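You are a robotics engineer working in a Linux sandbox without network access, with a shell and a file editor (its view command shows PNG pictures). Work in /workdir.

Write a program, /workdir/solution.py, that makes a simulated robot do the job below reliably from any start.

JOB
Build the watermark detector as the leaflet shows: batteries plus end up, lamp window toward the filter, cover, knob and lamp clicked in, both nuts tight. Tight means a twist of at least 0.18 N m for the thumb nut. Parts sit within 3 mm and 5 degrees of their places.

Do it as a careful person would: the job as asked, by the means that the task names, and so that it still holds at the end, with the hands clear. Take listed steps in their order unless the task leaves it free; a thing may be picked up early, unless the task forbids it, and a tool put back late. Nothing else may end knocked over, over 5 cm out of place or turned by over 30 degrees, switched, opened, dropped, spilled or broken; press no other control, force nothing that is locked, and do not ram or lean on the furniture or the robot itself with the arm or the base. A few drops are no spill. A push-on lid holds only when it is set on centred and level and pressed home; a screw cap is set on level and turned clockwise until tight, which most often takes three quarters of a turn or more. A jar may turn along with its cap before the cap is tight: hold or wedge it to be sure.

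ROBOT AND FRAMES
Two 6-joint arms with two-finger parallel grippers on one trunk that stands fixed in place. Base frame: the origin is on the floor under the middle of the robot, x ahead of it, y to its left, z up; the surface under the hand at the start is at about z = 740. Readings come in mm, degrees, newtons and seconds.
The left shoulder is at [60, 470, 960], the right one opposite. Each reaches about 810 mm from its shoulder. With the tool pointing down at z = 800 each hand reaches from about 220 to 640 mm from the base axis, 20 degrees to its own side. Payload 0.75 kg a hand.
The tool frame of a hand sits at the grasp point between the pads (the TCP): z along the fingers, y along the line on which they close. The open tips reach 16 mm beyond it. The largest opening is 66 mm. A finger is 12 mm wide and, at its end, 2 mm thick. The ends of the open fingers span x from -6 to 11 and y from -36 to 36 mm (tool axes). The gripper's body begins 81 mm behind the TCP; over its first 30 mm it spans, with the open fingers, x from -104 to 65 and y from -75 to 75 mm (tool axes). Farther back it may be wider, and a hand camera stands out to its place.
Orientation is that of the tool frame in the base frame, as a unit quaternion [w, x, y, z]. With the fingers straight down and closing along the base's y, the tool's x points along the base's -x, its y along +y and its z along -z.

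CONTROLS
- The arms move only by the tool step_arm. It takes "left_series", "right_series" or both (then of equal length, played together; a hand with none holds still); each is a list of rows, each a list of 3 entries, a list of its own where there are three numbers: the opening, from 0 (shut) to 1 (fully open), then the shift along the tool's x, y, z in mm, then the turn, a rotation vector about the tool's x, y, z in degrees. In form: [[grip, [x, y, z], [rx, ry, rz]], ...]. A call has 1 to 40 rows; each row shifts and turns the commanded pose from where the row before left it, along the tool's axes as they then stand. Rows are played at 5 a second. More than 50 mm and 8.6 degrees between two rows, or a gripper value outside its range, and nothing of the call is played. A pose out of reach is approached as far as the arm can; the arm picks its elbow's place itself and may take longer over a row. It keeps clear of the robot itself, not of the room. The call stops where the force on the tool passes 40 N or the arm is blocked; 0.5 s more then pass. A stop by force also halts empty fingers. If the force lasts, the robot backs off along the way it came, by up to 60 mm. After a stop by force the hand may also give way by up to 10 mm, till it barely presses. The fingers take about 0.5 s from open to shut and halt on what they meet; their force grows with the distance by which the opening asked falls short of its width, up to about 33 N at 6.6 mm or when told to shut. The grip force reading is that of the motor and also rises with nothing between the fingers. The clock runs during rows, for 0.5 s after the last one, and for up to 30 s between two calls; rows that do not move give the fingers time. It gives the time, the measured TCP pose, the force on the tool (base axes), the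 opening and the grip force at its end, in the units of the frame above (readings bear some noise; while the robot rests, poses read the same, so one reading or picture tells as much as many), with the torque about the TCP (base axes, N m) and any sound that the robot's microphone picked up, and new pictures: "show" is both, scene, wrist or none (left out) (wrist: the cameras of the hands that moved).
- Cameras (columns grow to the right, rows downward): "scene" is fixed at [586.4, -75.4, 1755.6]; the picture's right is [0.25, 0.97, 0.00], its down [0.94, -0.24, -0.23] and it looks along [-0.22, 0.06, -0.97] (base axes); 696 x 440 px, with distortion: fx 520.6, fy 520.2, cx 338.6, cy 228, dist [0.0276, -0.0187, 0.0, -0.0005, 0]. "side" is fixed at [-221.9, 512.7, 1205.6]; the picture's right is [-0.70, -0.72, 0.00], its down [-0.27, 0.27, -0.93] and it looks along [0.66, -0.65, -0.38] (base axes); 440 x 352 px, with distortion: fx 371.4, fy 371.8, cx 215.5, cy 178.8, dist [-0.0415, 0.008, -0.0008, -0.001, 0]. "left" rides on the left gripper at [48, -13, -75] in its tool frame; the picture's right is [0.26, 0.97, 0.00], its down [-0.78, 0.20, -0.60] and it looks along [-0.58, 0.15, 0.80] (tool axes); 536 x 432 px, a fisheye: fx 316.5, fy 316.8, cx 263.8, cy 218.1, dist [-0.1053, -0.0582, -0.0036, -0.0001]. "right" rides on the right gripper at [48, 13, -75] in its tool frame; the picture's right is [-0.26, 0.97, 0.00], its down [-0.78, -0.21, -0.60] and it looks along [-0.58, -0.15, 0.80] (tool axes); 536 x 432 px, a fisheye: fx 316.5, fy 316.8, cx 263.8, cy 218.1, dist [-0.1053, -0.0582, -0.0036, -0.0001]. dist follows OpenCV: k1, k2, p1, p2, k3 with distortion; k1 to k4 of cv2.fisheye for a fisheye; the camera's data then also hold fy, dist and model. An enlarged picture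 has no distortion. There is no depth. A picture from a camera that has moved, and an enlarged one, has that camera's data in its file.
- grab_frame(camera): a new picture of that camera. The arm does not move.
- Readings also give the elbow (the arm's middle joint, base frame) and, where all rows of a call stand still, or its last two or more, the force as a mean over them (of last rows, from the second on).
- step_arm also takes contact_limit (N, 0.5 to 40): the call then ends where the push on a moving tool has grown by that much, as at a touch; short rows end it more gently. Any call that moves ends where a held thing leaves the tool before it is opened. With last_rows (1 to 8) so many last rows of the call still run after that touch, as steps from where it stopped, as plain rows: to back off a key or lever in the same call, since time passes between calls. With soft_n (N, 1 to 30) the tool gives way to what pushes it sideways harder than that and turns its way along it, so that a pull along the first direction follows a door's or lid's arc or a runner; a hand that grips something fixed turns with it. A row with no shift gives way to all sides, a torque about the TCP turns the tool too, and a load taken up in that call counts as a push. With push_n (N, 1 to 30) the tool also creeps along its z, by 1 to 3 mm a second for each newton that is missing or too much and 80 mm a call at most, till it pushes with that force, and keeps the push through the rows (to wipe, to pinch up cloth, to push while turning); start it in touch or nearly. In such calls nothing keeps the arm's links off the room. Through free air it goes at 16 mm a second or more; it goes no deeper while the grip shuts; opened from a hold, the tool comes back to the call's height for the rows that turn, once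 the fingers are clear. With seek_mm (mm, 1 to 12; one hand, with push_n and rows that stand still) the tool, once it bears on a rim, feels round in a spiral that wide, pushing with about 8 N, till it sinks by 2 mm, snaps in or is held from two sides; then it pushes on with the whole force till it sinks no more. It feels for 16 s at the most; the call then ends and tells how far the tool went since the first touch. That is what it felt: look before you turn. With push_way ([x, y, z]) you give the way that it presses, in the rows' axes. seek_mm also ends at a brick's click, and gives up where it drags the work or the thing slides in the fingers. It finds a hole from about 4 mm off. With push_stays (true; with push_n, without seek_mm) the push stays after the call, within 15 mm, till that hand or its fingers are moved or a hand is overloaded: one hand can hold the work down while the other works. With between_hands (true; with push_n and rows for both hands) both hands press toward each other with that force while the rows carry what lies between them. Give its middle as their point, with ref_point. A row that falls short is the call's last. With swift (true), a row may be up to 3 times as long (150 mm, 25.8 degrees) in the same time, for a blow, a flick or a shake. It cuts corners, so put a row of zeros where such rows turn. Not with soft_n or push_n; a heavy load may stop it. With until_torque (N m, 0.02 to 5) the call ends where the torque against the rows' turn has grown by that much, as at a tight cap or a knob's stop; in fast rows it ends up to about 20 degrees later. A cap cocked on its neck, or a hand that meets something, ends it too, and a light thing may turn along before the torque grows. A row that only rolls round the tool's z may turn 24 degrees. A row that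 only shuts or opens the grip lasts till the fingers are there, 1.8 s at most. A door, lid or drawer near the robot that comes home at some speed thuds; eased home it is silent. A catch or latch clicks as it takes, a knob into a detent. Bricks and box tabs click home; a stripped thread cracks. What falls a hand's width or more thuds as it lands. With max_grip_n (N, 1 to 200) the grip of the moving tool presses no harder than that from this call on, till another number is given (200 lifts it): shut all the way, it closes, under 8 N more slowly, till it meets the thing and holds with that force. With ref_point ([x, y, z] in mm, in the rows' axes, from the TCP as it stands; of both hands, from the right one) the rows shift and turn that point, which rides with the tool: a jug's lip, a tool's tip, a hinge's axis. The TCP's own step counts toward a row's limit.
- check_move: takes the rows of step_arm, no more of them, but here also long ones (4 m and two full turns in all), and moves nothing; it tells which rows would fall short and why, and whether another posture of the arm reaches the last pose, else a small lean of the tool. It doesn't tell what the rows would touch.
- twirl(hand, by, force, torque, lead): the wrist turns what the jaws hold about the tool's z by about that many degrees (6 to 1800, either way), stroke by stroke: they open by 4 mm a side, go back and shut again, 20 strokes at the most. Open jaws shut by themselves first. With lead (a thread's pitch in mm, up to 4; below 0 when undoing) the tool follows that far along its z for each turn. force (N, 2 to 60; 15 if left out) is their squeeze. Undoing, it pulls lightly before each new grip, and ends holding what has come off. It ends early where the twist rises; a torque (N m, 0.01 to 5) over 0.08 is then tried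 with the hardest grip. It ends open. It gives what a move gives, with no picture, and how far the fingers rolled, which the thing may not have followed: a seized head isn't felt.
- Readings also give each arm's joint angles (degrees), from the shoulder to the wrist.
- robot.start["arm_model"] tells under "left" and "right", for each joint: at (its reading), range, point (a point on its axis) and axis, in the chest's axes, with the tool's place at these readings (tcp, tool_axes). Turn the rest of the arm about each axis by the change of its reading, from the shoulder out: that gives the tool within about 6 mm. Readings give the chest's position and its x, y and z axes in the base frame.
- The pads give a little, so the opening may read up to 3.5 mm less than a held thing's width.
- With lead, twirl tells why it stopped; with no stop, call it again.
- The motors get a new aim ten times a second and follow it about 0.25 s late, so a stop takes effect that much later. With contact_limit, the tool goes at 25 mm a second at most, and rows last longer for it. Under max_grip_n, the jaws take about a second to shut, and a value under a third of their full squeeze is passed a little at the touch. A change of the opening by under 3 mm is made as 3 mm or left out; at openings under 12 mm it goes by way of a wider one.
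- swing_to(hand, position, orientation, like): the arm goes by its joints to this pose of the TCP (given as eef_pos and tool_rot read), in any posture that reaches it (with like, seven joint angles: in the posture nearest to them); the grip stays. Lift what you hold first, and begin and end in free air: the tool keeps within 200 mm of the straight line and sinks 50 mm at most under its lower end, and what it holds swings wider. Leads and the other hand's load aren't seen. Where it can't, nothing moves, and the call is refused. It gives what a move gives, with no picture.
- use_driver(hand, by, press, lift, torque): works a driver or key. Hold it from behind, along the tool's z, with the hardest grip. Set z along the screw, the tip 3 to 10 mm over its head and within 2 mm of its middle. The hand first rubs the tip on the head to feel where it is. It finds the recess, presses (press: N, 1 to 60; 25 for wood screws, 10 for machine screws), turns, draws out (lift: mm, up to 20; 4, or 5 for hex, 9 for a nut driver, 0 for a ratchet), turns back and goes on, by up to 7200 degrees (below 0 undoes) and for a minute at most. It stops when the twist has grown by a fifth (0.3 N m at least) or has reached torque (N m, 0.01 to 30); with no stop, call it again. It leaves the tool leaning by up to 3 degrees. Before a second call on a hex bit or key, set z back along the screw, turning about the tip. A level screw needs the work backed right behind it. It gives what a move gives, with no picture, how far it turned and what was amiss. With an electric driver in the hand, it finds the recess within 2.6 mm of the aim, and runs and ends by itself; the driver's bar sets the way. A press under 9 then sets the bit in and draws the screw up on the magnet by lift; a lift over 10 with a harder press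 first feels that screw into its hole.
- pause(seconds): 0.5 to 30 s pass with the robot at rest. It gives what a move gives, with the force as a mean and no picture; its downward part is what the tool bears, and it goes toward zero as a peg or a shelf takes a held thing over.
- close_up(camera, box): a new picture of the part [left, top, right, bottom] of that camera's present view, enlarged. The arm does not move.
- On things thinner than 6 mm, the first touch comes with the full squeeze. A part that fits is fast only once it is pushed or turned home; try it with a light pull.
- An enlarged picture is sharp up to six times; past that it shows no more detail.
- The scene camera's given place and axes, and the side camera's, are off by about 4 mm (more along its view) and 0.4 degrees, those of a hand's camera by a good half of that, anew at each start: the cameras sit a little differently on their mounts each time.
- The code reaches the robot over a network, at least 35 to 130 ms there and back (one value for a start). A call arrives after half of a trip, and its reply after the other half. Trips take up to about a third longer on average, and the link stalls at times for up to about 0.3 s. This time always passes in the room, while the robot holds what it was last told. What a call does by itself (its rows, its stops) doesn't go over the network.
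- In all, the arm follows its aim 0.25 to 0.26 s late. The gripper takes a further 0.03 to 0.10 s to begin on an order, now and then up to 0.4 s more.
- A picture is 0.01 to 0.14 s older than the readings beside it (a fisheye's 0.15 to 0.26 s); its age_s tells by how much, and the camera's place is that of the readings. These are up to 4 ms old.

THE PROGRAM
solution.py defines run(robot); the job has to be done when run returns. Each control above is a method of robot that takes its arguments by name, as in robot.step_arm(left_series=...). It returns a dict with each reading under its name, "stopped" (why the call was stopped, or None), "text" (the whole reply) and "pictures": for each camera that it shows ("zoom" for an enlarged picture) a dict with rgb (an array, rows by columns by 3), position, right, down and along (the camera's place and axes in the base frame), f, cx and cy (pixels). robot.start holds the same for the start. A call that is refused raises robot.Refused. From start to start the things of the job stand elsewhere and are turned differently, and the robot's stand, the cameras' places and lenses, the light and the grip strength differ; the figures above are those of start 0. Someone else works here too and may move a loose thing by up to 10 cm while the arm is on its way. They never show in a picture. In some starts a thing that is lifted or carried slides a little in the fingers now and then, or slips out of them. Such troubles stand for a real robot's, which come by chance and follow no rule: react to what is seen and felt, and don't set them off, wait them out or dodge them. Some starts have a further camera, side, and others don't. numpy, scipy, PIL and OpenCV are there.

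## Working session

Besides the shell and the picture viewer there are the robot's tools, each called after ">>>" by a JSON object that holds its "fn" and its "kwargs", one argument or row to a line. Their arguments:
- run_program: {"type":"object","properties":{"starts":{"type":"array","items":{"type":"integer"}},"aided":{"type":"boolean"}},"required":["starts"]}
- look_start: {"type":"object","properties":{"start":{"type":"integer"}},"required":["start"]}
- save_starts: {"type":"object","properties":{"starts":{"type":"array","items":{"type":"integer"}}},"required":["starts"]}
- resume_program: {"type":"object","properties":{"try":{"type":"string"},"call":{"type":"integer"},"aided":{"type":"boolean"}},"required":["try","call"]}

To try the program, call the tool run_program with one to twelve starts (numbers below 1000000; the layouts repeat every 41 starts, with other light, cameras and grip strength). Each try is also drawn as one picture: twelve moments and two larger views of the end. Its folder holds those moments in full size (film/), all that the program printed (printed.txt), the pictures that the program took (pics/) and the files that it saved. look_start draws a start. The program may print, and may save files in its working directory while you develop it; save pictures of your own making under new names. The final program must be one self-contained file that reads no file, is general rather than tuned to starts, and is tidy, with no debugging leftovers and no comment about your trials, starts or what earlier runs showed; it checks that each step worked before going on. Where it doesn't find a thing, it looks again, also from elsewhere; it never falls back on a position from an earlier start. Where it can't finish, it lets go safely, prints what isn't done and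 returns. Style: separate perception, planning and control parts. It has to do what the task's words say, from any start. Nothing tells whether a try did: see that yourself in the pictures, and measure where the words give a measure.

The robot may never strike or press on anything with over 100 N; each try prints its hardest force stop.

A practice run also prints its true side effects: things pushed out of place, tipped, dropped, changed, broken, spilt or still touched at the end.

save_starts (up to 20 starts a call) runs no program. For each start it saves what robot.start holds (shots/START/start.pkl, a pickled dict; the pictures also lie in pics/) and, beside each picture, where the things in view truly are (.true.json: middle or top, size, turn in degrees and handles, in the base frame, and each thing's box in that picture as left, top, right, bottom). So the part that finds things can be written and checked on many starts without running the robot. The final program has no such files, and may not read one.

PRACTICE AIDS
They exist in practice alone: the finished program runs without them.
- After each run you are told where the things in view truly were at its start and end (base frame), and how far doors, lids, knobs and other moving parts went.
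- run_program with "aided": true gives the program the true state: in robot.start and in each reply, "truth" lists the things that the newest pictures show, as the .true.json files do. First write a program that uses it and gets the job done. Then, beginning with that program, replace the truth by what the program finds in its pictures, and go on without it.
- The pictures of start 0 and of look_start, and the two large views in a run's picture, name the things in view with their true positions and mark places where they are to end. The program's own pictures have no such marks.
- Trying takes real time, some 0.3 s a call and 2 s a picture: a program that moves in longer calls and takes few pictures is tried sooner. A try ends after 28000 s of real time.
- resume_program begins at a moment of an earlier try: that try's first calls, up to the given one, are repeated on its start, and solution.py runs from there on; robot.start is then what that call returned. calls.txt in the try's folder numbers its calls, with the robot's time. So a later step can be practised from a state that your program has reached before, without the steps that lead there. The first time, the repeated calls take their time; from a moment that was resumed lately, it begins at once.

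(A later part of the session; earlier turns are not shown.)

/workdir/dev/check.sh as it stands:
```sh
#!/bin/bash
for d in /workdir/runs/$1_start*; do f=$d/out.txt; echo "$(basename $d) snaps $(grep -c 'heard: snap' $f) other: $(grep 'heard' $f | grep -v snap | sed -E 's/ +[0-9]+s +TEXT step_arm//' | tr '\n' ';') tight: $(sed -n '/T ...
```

>>> {"fn": "run_program", "kwargs": {
  "starts": [24,25,26,27,28,29,30,31],
  "aided": true
}}

```text
start 24: the program ran to its end; ended at 1000 s after 808 calls; force stops 0; side effects: none; picture: runs/023_start24/film.png
truly, at the start (base frame, mm): detector case middle [505.0, 20.0, 792.0], turned -90.0 degrees; anvil plate middle [317.0, -6.0, 746.0], turned -71.0 degrees; stamp carrier middle [364.0, -235.0, 745.0], turned -13.0 degrees; acrylic block middle [334.0, -129.0, 754.0], turned 123.0 degrees; pressure bridge middle [538.0, -183.0, 744.0], turned -14.0 degrees; battery middle [517.0, 215.0, 765.0], turned 10.0 degrees; battery middle [604.0, 103.0, 765.0], turned 141.0 degrees; orange filter middle [639.0, 305.0, 775.0], turned -67.0 degrees; thumb nut middle [524.0, 159.0, 747.0], turned -15.0 degrees; thumb nut middle [312.0, 161.0, 747.0], turned 150.0 degrees; battery cover middle [490.0, 301.0, 760.0], turned -98.0 degrees; plug-in lamp middle [391.0, 53.0, 766.0], turned -71.0 degrees; dimmer knob middle [579.0, -102.0, 748.0], turned 168.0 degrees; detector leaflet middle [774.0, -95.0, 873.0], turned -84.0 degrees; title plate middle [450.0, 465.0, 754.0], turned -90.0 degrees
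truly, at the end (base frame, mm): detector case middle [349.0, 46.0, 792.0], turned -89.0 degrees; anvil plate middle [413.0, 220.0, 746.0], turned -30.0 degrees; stamp carrier middle [364.0, -235.0, 745.0], turned -13.0 degrees; acrylic block middle [334.0, -129.0, 754.0], turned 123.0 degrees; pressure bridge middle [538.0, -183.0, 744.0], turned -14.0 degrees; battery middle [353.0, 111.0, 783.0], turned -73.0 degrees; battery middle [384.0, 112.0, 783.0], turned 126.0 degrees; orange filter middle [370.0, 25.0, 789.0], turned -88.0 degrees; thumb nut middle [524.0, 159.0, 747.0], turned -15.0 degrees; thumb nut middle [312.0, 161.0, 747.0], turned 150.0 degrees; battery cover middle [490.0, 301.0, 760.0], turned -98.0 degrees; plug-in lamp middle [386.0, 315.0, 766.0], turned -30.0 degrees; dimmer knob middle [428.0, -149.0, 748.0], turned -86.0 degrees
trouble: spilt
trouble: spilt
trouble: the dimmer knob is not where it was
trouble: spilt
trouble: the dimmer knob does not go in
trouble: the dimmer knob does not go in
trouble: the dimmer knob does not go in
not done: fitting the dimmer knob, fitting the battery cover, fitting the anvil plate, fitting the stamp carrier, fitting the acrylic block, fitting the plug-in lamp, fitting the pressure bridge, fitting the thumb nut, fitting the thumb nut, tightening the nuts

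start 25: the program ran to its end; ended at 820 s after 587 calls; force stops 3, the hardest at 40 N; side effects: none; picture: runs/023_start25/film.png
truly, at the start (base frame, mm): detector case middle [455.0, 70.0, 792.0], turned -90.0 degrees; anvil plate middle [324.0, -159.0, 746.0], turned -34.0 degrees; stamp carrier middle [555.0, -230.0, 745.0], turned -92.0 degrees; acrylic block middle [435.0, -83.0, 754.0], turned 59.0 degrees; pressure bridge middle [558.0, -38.0, 744.0], turned -88.0 degrees; battery middle [577.0, 116.0, 765.0], turned 35.0 degrees; battery middle [510.0, 222.0, 765.0], turned 153.0 degrees; orange filter middle [636.0, 274.0, 775.0], turned -66.0 degrees; thumb nut middle [351.0, 152.0, 747.0], turned -1.0 degrees; thumb nut middle [305.0, 220.0, 747.0], turned -135.0 degrees; battery cover middle [675.0, 393.0, 760.0], turned 178.0 degrees; plug-in lamp middle [415.0, 321.0, 766.0], turned 170.0 degrees; dimmer knob middle [341.0, -20.0, 748.0], turned -13.0 degrees; title plate middle [400.0, 515.0, 754.0], turned -90.0 degrees; cover rack middle [445.0, 515.0, 745.0], turned -90.0 degrees; album cover middle [485.0, 515.0, 753.0], turned -90.0 degrees
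truly, at the end (base frame, mm): detector case middle [432.0, 100.0, 792.0], turned -91.0 degrees; anvil plate middle [324.0, -159.0, 746.0], turned -34.0 degrees; stamp carrier middle [555.0, -230.0, 745.0], turned -92.0 degrees; acrylic block middle [435.0, -83.0, 754.0], turned 59.0 degrees; pressure bridge middle [558.0, -38.0, 744.0], turned -88.0 degrees; battery middle [440.0, 165.0, 783.0], turned 114.0 degrees; battery middle [470.0, 164.0, 783.0], turned 155.0 degrees; orange filter middle [636.0, 274.0, 775.0], turned -66.0 degrees; thumb nut middle [308.0, 115.0, 747.0], turned -7.0 degrees; thumb nut middle [305.0, 220.0, 747.0], turned -135.0 degrees; battery cover middle [675.0, 393.0, 760.0], turned 178.0 degrees; plug-in lamp middle [434.0, 259.0, 766.0], turned 150.0 degrees; dimmer knob middle [341.0, -20.0, 748.0], turned -13.0 degrees
trouble: the thumb nut is not where it was
trouble: spilt
trouble: stopped in row 9 (left hand): the held thing left the tool; the commanded pose is now the measured one
trouble: stopped in row 8 (left hand): the held thing left the tool; the commanded pose is now the measured one
trouble: the plug-in lamp is not where it was
trouble: spilt
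trouble: stopped in row 4 (left hand): the force on the tool passed its limit at 40 N (the readings are from after the stop); the commanded pose is now the measured one
trouble: stopped in row 4 (left hand): the force on the tool passed its limit at 40 N (the readings are from after the stop); the commanded pose is now the measured one
trouble: stopped in row 4 (left hand): the force on the tool passed its limit at 40 N (the readings are from after the stop); the commanded pose is now the measured one
not done: fitting the dimmer knob, fitting the battery cover, fitting the anvil plate, fitting the stamp carrier, fitting the acrylic block, fitting the orange filter, fitting the plug-in lamp, fitting the pressure bridge, fitting the thumb nut, fitting the thumb nut, tightening the nuts

start 26: the program ran to its end; ended at 268 s after 175 calls; force stops 0; side effects: none; picture: runs/023_start26/film.png
truly, at the start (base frame, mm): detector case middle [545.0, 30.0, 792.0], turned -168.0 degrees; anvil plate middle [345.0, -141.0, 746.0], turned -15.0 degrees; stamp carrier middle [436.0, -91.0, 745.0], turned -172.0 degrees; acrylic block middle [425.0, -282.0, 754.0], turned 135.0 degrees; pressure bridge middle [564.0, -130.0, 744.0], turned -111.0 degrees; battery middle [438.0, 218.0, 765.0], turned -163.0 degrees; battery middle [359.0, 45.0, 765.0], turned 134.0 degrees; orange filter middle [510.0, 253.0, 775.0], turned -78.0 degrees; thumb nut middle [385.0, 321.0, 747.0], turned -121.0 degrees; thumb nut middle [414.0, -199.0, 747.0], turned 151.0 degrees; battery cover middle [611.0, 179.0, 760.0], turned 145.0 degrees; plug-in lamp middle [668.0, 322.0, 766.0], turned 87.0 degrees; dimmer knob middle [566.0, 299.0, 748.0], turned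 109.0 degrees; orange album leaf middle [393.0, 645.0, 753.0], turned -90.0 degrees; red album leaf middle [480.0, 645.0, 753.0], turned -90.0 degrees; leaf rack middle [480.0, 645.0, 745.0], turned -90.0 degrees
truly, at the end (base frame, mm): detector case middle [397.0, 113.0, 792.0], turned -164.0 degrees; anvil plate middle [345.0, -141.0, 746.0], turned -15.0 degrees; stamp carrier middle [436.0, -91.0, 745.0], turned -172.0 degrees; acrylic block middle [425.0, -282.0, 754.0], turned 135.0 degrees; pressure bridge middle [564.0, -130.0, 744.0], turned -111.0 degrees; battery middle [438.0, 218.0, 765.0], turned -163.0 degrees; battery middle [371.0, 236.0, 765.0], turned 161.0 degrees; orange filter middle [538.0, 269.0, 755.0], turned -78.0 degrees; thumb nut middle [385.0, 321.0, 747.0], turned -121.0 degrees; thumb nut middle [414.0, -199.0, 747.0], turned 151.0 degrees; battery cover middle [611.0, 179.0, 760.0], turned 145.0 degrees; plug-in lamp middle [668.0, 322.0, 766.0], turned 87.0 degrees; dimmer knob middle [570.0, 305.0, 748.0], turned 113.0 degrees
trouble: spilt
trouble: the orange filter is not where it was
trouble: the fingers missed the orange filter
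trouble: the orange filter is not where it was
trouble: the orange filter is not where it was
not done: fitting the battery, fitting the battery, fitting the dimmer knob, fitting the battery cover, fitting the anvil plate, fitting the stamp carrier, fitting the acrylic block, fitting the orange filter, fitting the plug-in lamp, fitting the pressure bridge, fitting the thumb nut, fitting the thumb nut, tightening the nuts

start 27: the program ran to its end; ended at 719 s after 509 calls; force stops 0; side effects: none; picture: runs/023_start27/film.png
truly, at the start (base frame, mm): detector case middle [485.0, -40.0, 792.0], turned 178.0 degrees; anvil plate middle [391.0, -202.0, 746.0], turned 161.0 degrees; stamp carrier middle [430.0, -277.0, 745.0], turned 162.0 degrees; acrylic block middle [499.0, 78.0, 754.0], turned -101.0 degrees; pressure bridge middle [649.0, -202.0, 744.0], turned 169.0 degrees; battery middle [452.0, 232.0, 765.0], turned 73.0 degrees; battery middle [306.0, 24.0, 765.0], turned 166.0 degrees; orange filter middle [547.0, 301.0, 775.0], turned -103.0 degrees; thumb nut middle [532.0, -199.0, 747.0], turned 107.0 degrees; thumb nut middle [471.0, -176.0, 747.0], turned 127.0 degrees; battery cover middle [363.0, 230.0, 760.0], turned 36.0 degrees; plug-in lamp middle [358.0, 2.0, 766.0], turned -69.0 degrees; dimmer knob middle [274.0, 65.0, 748.0], turned -180.0 degrees; filter stand middle [547.0, 301.0, 748.0], turned -103.0 degrees; detector leaflet middle [744.0, 78.0, 873.0], turned -79.0 degrees
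truly, at the end (base frame, mm): detector case middle [332.0, -14.0, 792.0], turned 178.0 degrees; anvil plate middle [391.0, -202.0, 746.0], turned 161.0 degrees; stamp carrier middle [430.0, -277.0, 745.0], turned 162.0 degrees; acrylic block middle [499.0, 78.0, 754.0], turned -101.0 degrees; pressure bridge middle [649.0, -202.0, 744.0], turned 169.0 degrees; battery middle [397.0, -53.0, 783.0], turned 44.0 degrees; battery middle [397.0, -22.0, 783.0], turned -133.0 degrees; orange filter middle [310.0, -33.0, 789.0], turned 178.0 degrees; thumb nut middle [532.0, -199.0, 747.0], turned 107.0 degrees; thumb nut middle [471.0, -176.0, 747.0], turned 127.0 degrees; battery cover middle [363.0, 230.0, 760.0], turned 36.0 degrees; plug-in lamp middle [308.0, -55.0, 784.0], turned 178.0 degrees; dimmer knob middle [319.0, -159.0, 748.0], turned 155.0 degrees
trouble: the plug-in lamp is not where it was
trouble: spilt
trouble: spilt
trouble: spilt
not done: fitting the dimmer knob, fitting the battery cover, fitting the anvil plate, fitting the stamp carrier, fitting the acrylic block, fitting the pressure bridge, fitting the thumb nut, fitting the thumb nut, tightening the nuts

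start 28: the program ran to its end; ended at 329 s after 213 calls; force stops 0; side effects: none; picture: runs/023_start28/film.png
truly, at the start (base frame, mm): detector case middle [462.0, 53.0, 792.0], turned -84.0 degrees; anvil plate middle [560.0, -186.0, 746.0], turned -76.0 degrees; stamp carrier middle [524.0, -279.0, 745.0], turned -127.0 degrees; acrylic block middle [380.0, -169.0, 754.0], turned -109.0 degrees; pressure bridge middle [398.0, -284.0, 744.0], turned 106.0 degrees; battery middle [301.0, 247.0, 765.0], turned 13.0 degrees; battery middle [600.0, 72.0, 765.0], turned 106.0 degrees; orange filter middle [579.0, 177.0, 775.0], turned -69.0 degrees; thumb nut middle [293.0, -177.0, 747.0], turned -176.0 degrees; thumb nut middle [497.0, -104.0, 747.0], turned 90.0 degrees; battery cover middle [380.0, 222.0, 760.0], turned 120.0 degrees; plug-in lamp middle [349.0, 88.0, 766.0], turned 83.0 degrees; dimmer knob middle [296.0, -67.0, 748.0], turned 136.0 degrees; filter stand middle [579.0, 177.0, 748.0], turned -69.0 degrees; title plate middle [400.0, 415.0, 754.0], turned -90.0 degrees; cover rack middle [445.0, 415.0, 745.0], turned -90.0 degrees
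truly, at the end (base frame, mm): detector case middle [318.0, 21.0, 792.0], turned -83.0 degrees; anvil plate middle [560.0, -186.0, 746.0], turned -76.0 degrees; stamp carrier middle [524.0, -279.0, 745.0], turned -127.0 degrees; acrylic block middle [380.0, -169.0, 754.0], turned -109.0 degrees; pressure bridge middle [398.0, -284.0, 744.0], turned 106.0 degrees; battery middle [301.0, 247.0, 765.0], turned 13.0 degrees; battery middle [600.0, 72.0, 765.0], turned 106.0 degrees; orange filter middle [613.0, 190.0, 753.0], turned -69.0 degrees; thumb nut middle [293.0, -177.0, 747.0], turned -176.0 degrees; thumb nut middle [497.0, -104.0, 747.0], turned 90.0 degrees; battery cover middle [380.0, 222.0, 760.0], turned 120.0 degrees; plug-in lamp middle [486.0, 229.0, 766.0], turned 150.0 degrees; dimmer knob middle [457.0, -200.0, 748.0], turned 106.0 degrees; title plate middle [391.0, 419.0, 754.0], turned -81.0 degrees
trouble: spilt
trouble: the fingers missed the orange filter
trouble: the orange filter is not where it was
trouble: the orange filter is not where it was
trouble: the orange filter is not where it was
not done: fitting the battery, fitting the battery, fitting the dimmer knob, fitting the battery cover, fitting the anvil plate, fitting the stamp carrier, fitting the acrylic block, fitting the orange filter, fitting the plug-in lamp, fitting the pressure bridge, fitting the thumb nut, fitting the thumb nut, tightening the nuts

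start 29: the program ran to its end; ended at 384 s after 244 calls; force stops 0; side effects: wd filter is still touched; picture: runs/023_start29/film.png
truly, at the start (base frame, mm): detector case middle [497.0, -147.0, 792.0], turned 154.0 degrees; anvil plate middle [297.0, -168.0, 746.0], turned 122.0 degrees; stamp carrier middle [314.0, -263.0, 745.0], turned -106.0 degrees; acrylic block middle [548.0, -340.0, 754.0], turned -51.0 degrees; pressure bridge middle [353.0, -382.0, 744.0], turned -82.0 degrees; battery middle [358.0, -10.0, 765.0], turned 35.0 degrees; battery middle [479.0, 30.0, 765.0], turned -104.0 degrees; orange filter middle [480.0, 212.0, 775.0], turned -60.0 degrees; thumb nut middle [268.0, 160.0, 747.0], turned 168.0 degrees; thumb nut middle [377.0, 81.0, 747.0], turned 134.0 degrees; battery cover middle [336.0, 192.0, 760.0], turned 50.0 degrees; plug-in lamp middle [318.0, 106.0, 766.0], turned -28.0 degrees; dimmer knob middle [478.0, 113.0, 748.0], turned -54.0 degrees; filter stand middle [480.0, 212.0, 748.0], turned -60.0 degrees; title plate middle [400.0, 365.0, 754.0], turned -90.0 degrees; cover rack middle [445.0, 365.0, 745.0], turned -90.0 degrees
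truly, at the end (base frame, mm): detector case middle [456.0, -162.0, 792.0], turned 154.0 degrees; anvil plate middle [297.0, -168.0, 746.0], turned 122.0 degrees; stamp carrier middle [314.0, -263.0, 745.0], turned -106.0 degrees; acrylic block middle [548.0, -340.0, 754.0], turned -51.0 degrees; pressure bridge middle [353.0, -382.0, 744.0], turned -82.0 degrees; battery middle [513.0, -197.0, 783.0], turned 26.0 degrees; battery middle [500.0, -223.0, 783.0], turned -119.0 degrees; orange filter middle [512.0, 240.0, 975.0], turned -60.0 degrees; thumb nut middle [268.0, 160.0, 747.0], turned 168.0 degrees; thumb nut middle [377.0, 81.0, 747.0], turned 134.0 degrees; battery cover middle [336.0, 192.0, 760.0], turned 50.0 degrees; plug-in lamp middle [318.0, 106.0, 766.0], turned -28.0 degrees; dimmer knob middle [478.0, 113.0, 748.0], turned -54.0 degrees; filter stand middle [479.0, 213.0, 748.0], turned -60.0 degrees; album cover middle [485.0, 365.0, 753.0], turned -90.0 degrees; cover rack middle [445.0, 365.0, 745.0], turned -90.0 degrees
trouble: spilt
trouble: spilt
trouble: there is no room for the orange filter
trouble: there is no room for the orange filter
trouble: there is no room for the orange filter
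trouble: there is no room for the orange filter
trouble: there is no room for the orange filter
trouble: there is no room for the orange filter
trouble: there is no room for the orange filter
not done: fitting the dimmer knob, fitting the battery cover, fitting the anvil plate, fitting the stamp carrier, fitting the acrylic block, fitting the orange filter, fitting the plug-in lamp, fitting the pressure bridge, fitting the thumb nut, fitting the thumb nut, tightening the nuts

start 30: the program ran to its end; ended at 255 s after 164 calls; force stops 0; side effects: none; picture: runs/023_start30/film.png
truly, at the start (base frame, mm): detector case middle [470.0, -65.0, 792.0], turned -5.0 degrees; anvil plate middle [366.0, -200.0, 746.0], turned 179.0 degrees; stamp carrier middle [502.0, -364.0, 745.0], turned 58.0 degrees; acrylic block middle [312.0, -31.0, 754.0], turned 100.0 degrees; pressure bridge middle [609.0, -197.0, 744.0], turned -93.0 degrees; battery middle [617.0, -60.0, 765.0], turned 61.0 degrees; battery middle [305.0, 76.0, 765.0], turned 171.0 degrees; orange filter middle [517.0, 109.0, 775.0], turned -98.0 degrees; thumb nut middle [369.0, 111.0, 747.0], turned 61.0 degrees; thumb nut middle [495.0, -187.0, 747.0], turned 41.0 degrees; battery cover middle [428.0, 250.0, 760.0], turned -146.0 degrees; plug-in lamp middle [714.0, 231.0, 766.0], turned -65.0 degrees; dimmer knob middle [437.0, 99.0, 748.0], turned 34.0 degrees; filter stand middle [517.0, 109.0, 748.0], turned -98.0 degrees; title plate middle [450.0, 365.0, 754.0], turned -90.0 degrees; cover rack middle [495.0, 365.0, 745.0], turned -90.0 degrees
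truly, at the end (base frame, mm): detector case middle [402.0, -91.0, 792.0], turned -7.0 degrees; anvil plate middle [366.0, -200.0, 746.0], turned 179.0 degrees; stamp carrier middle [502.0, -364.0, 745.0], turned 58.0 degrees; acrylic block middle [342.0, 200.0, 754.0], turned 135.0 degrees; pressure bridge middle [609.0, -197.0, 744.0], turned -93.0 degrees; battery middle [617.0, -60.0, 765.0], turned 61.0 degrees; battery middle [305.0, 76.0, 765.0], turned 171.0 degrees; orange filter middle [561.0, 101.0, 752.0], turned -98.0 degrees; thumb nut middle [369.0, 111.0, 747.0], turned 61.0 degrees; thumb nut middle [495.0, -187.0, 747.0], turned 41.0 degrees; battery cover middle [428.0, 250.0, 760.0], turned -146.0 degrees; plug-in lamp middle [714.0, 231.0, 766.0], turned -65.0 degrees; dimmer knob middle [437.0, 99.0, 748.0], turned 34.0 degrees
trouble: spilt
trouble: the orange filter is not where it was
trouble: the orange filter is not where it was
trouble: the orange filter is not where it was
trouble: the orange filter is not where it was
not done: fitting the battery, fitting the battery, fitting the dimmer knob, fitting the battery cover, fitting the anvil plate, fitting the stamp carrier, fitting the acrylic block, fitting the orange filter, fitting the plug-in lamp, fitting the pressure bridge, fitting the thumb nut, fitting the thumb nut, tightening the nuts

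start 31: the program ran to its end; ended at 535 s after 344 calls; force stops 0; side effects: none; picture: runs/023_start31/film.png
truly, at the start (base frame, mm): detector case middle [439.0, 45.0, 792.0], turned 40.0 degrees; anvil plate middle [222.0, -25.0, 746.0], turned 135.0 degrees; stamp carrier middle [238.0, -153.0, 745.0], turned 63.0 degrees; acrylic block middle [311.0, -156.0, 754.0], turned 84.0 degrees; pressure bridge middle [449.0, -218.0, 744.0], turned -84.0 degrees; battery middle [315.0, 273.0, 765.0], turned 59.0 degrees; battery middle [435.0, 190.0, 765.0], turned 147.0 degrees; orange filter middle [512.0, 353.0, 775.0], turned -62.0 degrees; thumb nut middle [315.0, -232.0, 747.0], turned 27.0 degrees; thumb nut middle [342.0, 206.0, 747.0], turned -14.0 degrees; battery cover middle [288.0, 367.0, 760.0], turned 146.0 degrees; plug-in lamp middle [405.0, 324.0, 766.0], turned -60.0 degrees; dimmer knob middle [519.0, 441.0, 748.0], turned -103.0 degrees; filter stand middle [512.0, 353.0, 748.0], turned -62.0 degrees; title plate middle [350.0, 515.0, 754.0], turned -90.0 degrees; cover rack middle [395.0, 515.0, 745.0], turned -90.0 degrees
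truly, at the end (base frame, mm): detector case middle [403.0, 53.0, 792.0], turned 40.0 degrees; anvil plate middle [222.0, -25.0, 746.0], turned 135.0 degrees; stamp carrier middle [238.0, -153.0, 745.0], turned 63.0 degrees; acrylic block middle [311.0, -156.0, 754.0], turned 84.0 degrees; pressure bridge middle [449.0, -218.0, 744.0], turned -84.0 degrees; battery middle [315.0, 273.0, 765.0], turned 59.0 degrees; battery middle [435.0, 190.0, 765.0], turned 147.0 degrees; orange filter middle [512.0, 353.0, 775.0], turned -62.0 degrees; thumb nut middle [397.0, 30.0, 843.0], turned -81.0 degrees; thumb nut middle [397.0, 30.0, 802.0], turned -96.0 degrees; battery cover middle [288.0, 367.0, 760.0], turned 146.0 degrees; plug-in lamp middle [405.0, 324.0, 766.0], turned -60.0 degrees; dimmer knob middle [519.0, 441.0, 748.0], turned -103.0 degrees
trouble: spilt
trouble: the thumb nut does not sit in its place
trouble: the thumb nut is not in sight
trouble: the thumb nut is not in sight
trouble: the thumb nut is not in sight
not done: fitting the battery, fitting the battery, fitting the dimmer knob, fitting the battery cover, fitting the anvil plate, fitting the stamp carrier, fitting the acrylic block, fitting the orange filter, fitting the plug-in lamp, fitting the pressure bridge, fitting the thumb nut, tightening the nuts
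```

```bash
cd /workdir; for d in runs/023_start*; do echo "== $d"; grep -E 'SPILT|RECOVERED|FAILED|TROUBLE|EXC|Error|survey.*ODD \[\(' $d/out.txt | sed -E 's/ +[0-9]+s +/ /; s/survey (MISSING [^]]*\])?.*ODD/survey \1 ODD/' | uniq -f1 | cut -c1-130 | head -14; done
```

```text
== runs/023_start24
 113 SPILT battery
 128 survey  ODD [('battery', [557.0, 278.0, 753.0], 90)]
 254 RECOVERED battery
 267 SPILT orange filter
 284 survey MISSING ['filte'] ODD [('orange filter', [639.0, 305.0, 775.0], 0)]
 330 RECOVERED orange filter
 335 TROUBLE the dimmer knob is not where it was
 364 SPILT dimmer knob
 374 survey  ODD [('dimmer knob', [552.0, -103.0, 748.0], 180)]
 497 TROUBLE the dimmer knob does not go in
 520 survey  ODD [('dimmer knob', [427.0, -150.0, 748.0], 180)]
 646 TROUBLE the dimmer knob does not go in
 669 survey  ODD [('dimmer knob', [427.0, -150.0, 748.0], 180)]
 792 TROUBLE the dimmer knob does not go in
== runs/023_start25
  36 TROUBLE the thumb nut is not where it was
  82 SPILT battery
  95 survey  ODD [('battery', [561.0, 114.0, 753.0], 90)]
 148 TROUBLE stopped in row 9 (left hand): the held thing left the tool; the commanded pose is now the measured one
 162 survey  ODD [('battery', [561.0, 115.0, 753.0], 90)]
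 200 TROUBLE stopped in row 8 (left hand): the held thing left the tool; the commanded pose is now the measured one
 214 survey  ODD [('battery', [301.0, 49.0, 753.0], 90)]
 302 RECOVERED battery
 305 TROUBLE the plug-in lamp is not where it was
 332 SPILT plug-in lamp
 344 survey  ODD [('plug-in lamp', [394.0, 232.0, 750.0], 90)]
 436 TROUBLE stopped in row 4 (left hand): the force on the tool passed its limit at 40 N (the readings are from after the stop); 
 462 survey  ODD [('plug-in lamp', [434.0, 261.0, 788.0], 179)]
 502 TROUBLE stopped in row 4 (left hand): the force on the tool passed its limit at 40 N (the readings are from after the stop); 
== runs/023_start26
  92 SPILT orange filter
 107 survey  ODD [('orange filter', [538.0, 269.0, 755.0], 110)]
 111 TROUBLE the orange filter is not where it was
 125 survey  ODD [('orange filter', [538.0, 269.0, 755.0], 110)]
 135 TROUBLE the fingers missed the orange filter
 150 survey  ODD [('orange filter', [538.0, 269.0, 755.0], 110)]
 154 TROUBLE the orange filter is not where it was
 168 survey  ODD [('orange filter', [538.0, 269.0, 755.0], 110)]
 172 TROUBLE the orange filter is not where it was
 172 FAILED orange filter
== runs/023_start27
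 132 TROUBLE the plug-in lamp is not where it was
 157 SPILT plug-in lamp
 169 survey  ODD [('plug-in lamp', [265.0, 115.0, 750.0], 90)]
 297 RECOVERED plug-in lamp
 310 SPILT orange filter
 378 RECOVERED orange filter
 391 SPILT battery
 401 survey  ODD [('battery', [393.0, 108.0, 753.0], 90)]
 506 RECOVERED battery
== runs/023_start28
 115 SPILT orange filter
 128 survey  ODD [('orange filter', [613.0, 190.0, 753.0], 108)]
 155 TROUBLE the fingers missed the orange filter
 171 survey  ODD [('orange filter', [613.0, 190.0, 753.0], 108)]
 175 TROUBLE the orange filter is not where it was
 189 survey  ODD [('orange filter', [613.0, 190.0, 753.0], 108)]
 193 TROUBLE the orange filter is not where it was
 206 survey  ODD [('orange filter', [613.0, 190.0, 753.0], 108)]
 210 TROUBLE the orange filter is not where it was
 210 FAILED orange filter
== runs/023_start29
  60 SPILT battery
  70 survey  ODD [('battery', [344.0, 1.0, 753.0], 90)]
 173 RECOVERED battery
 189 SPILT orange filter
 203 survey MISSING ['filte'] ODD [('orange filter', [505.0, 244.0, 753.0], 108)]
 220 TROUBLE there is no room for the orange filter
 232 FAILED orange filter
 236 TROUBLE there is no room for the orange filter
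== runs/023_start30
  90 SPILT orange filter
 103 survey  ODD [('orange filter', [561.0, 101.0, 752.0], 105)]
 107 TROUBLE the orange filter is not where it was
 121 survey  ODD [('orange filter', [561.0, 101.0, 752.0], 105)]
 125 TROUBLE the orange filter is not where it was
 139 survey  ODD [('orange filter', [561.0, 101.0, 752.0], 105)]
 143 TROUBLE the orange filter is not where it was
 157 survey  ODD [('orange filter', [561.0, 101.0, 752.0], 105)]
 161 TROUBLE the orange filter is not where it was
 161 FAILED orange filter
== runs/023_start31
  66 SPILT thumb nut
  78 survey  ODD [('thumb nut', [324.0, 190.0, 747.0], 180)]
 155 TROUBLE the thumb nut does not sit in its place
 171 survey MISSING ['nut'] ODD [('thumb nut', [315.0, -232.0, 747.0], 0), ('thumb nut', [397.0, 30.0, 802.0], 177)]
 258 TROUBLE the thumb nut is not in sight
 275 survey MISSING ['nut'] ODD [('thumb nut', [397.0, 30.0, 843.0], 0), ('thumb nut', [397.0, 30.0, 802.0], 177)]
 299 TROUBLE the thumb nut is not in sight
 317 survey MISSING ['nut'] ODD [('thumb nut', [397.0, 30.0, 843.0], 0), ('thumb nut', [397.0, 30.0, 802.0], 177)]
 341 TROUBLE the thumb nut is not in sight
 341 FAILED thumb nut
```

```bash
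cd /workdir; ls; wc -l src/*.py; ls runs | tail -12
```

```text
dev
pics
runs
shots
solution.py
src
start0
view
    83 src/a_geometry.py
    58 src/b_kinematics.py
   294 src/c_models.py
   405 src/d_tracking.py
   406 src/e_survey.py
   317 src/f_planning.py
   216 src/g_control.py
   276 src/h_skills.py
   226 src/i_job.py
  2281 total
022_start19
022_start20
022_start21
022_start22
023_start24
023_start25
023_start26
023_start27
023_start28
023_start29
023_start30
023_start31
```

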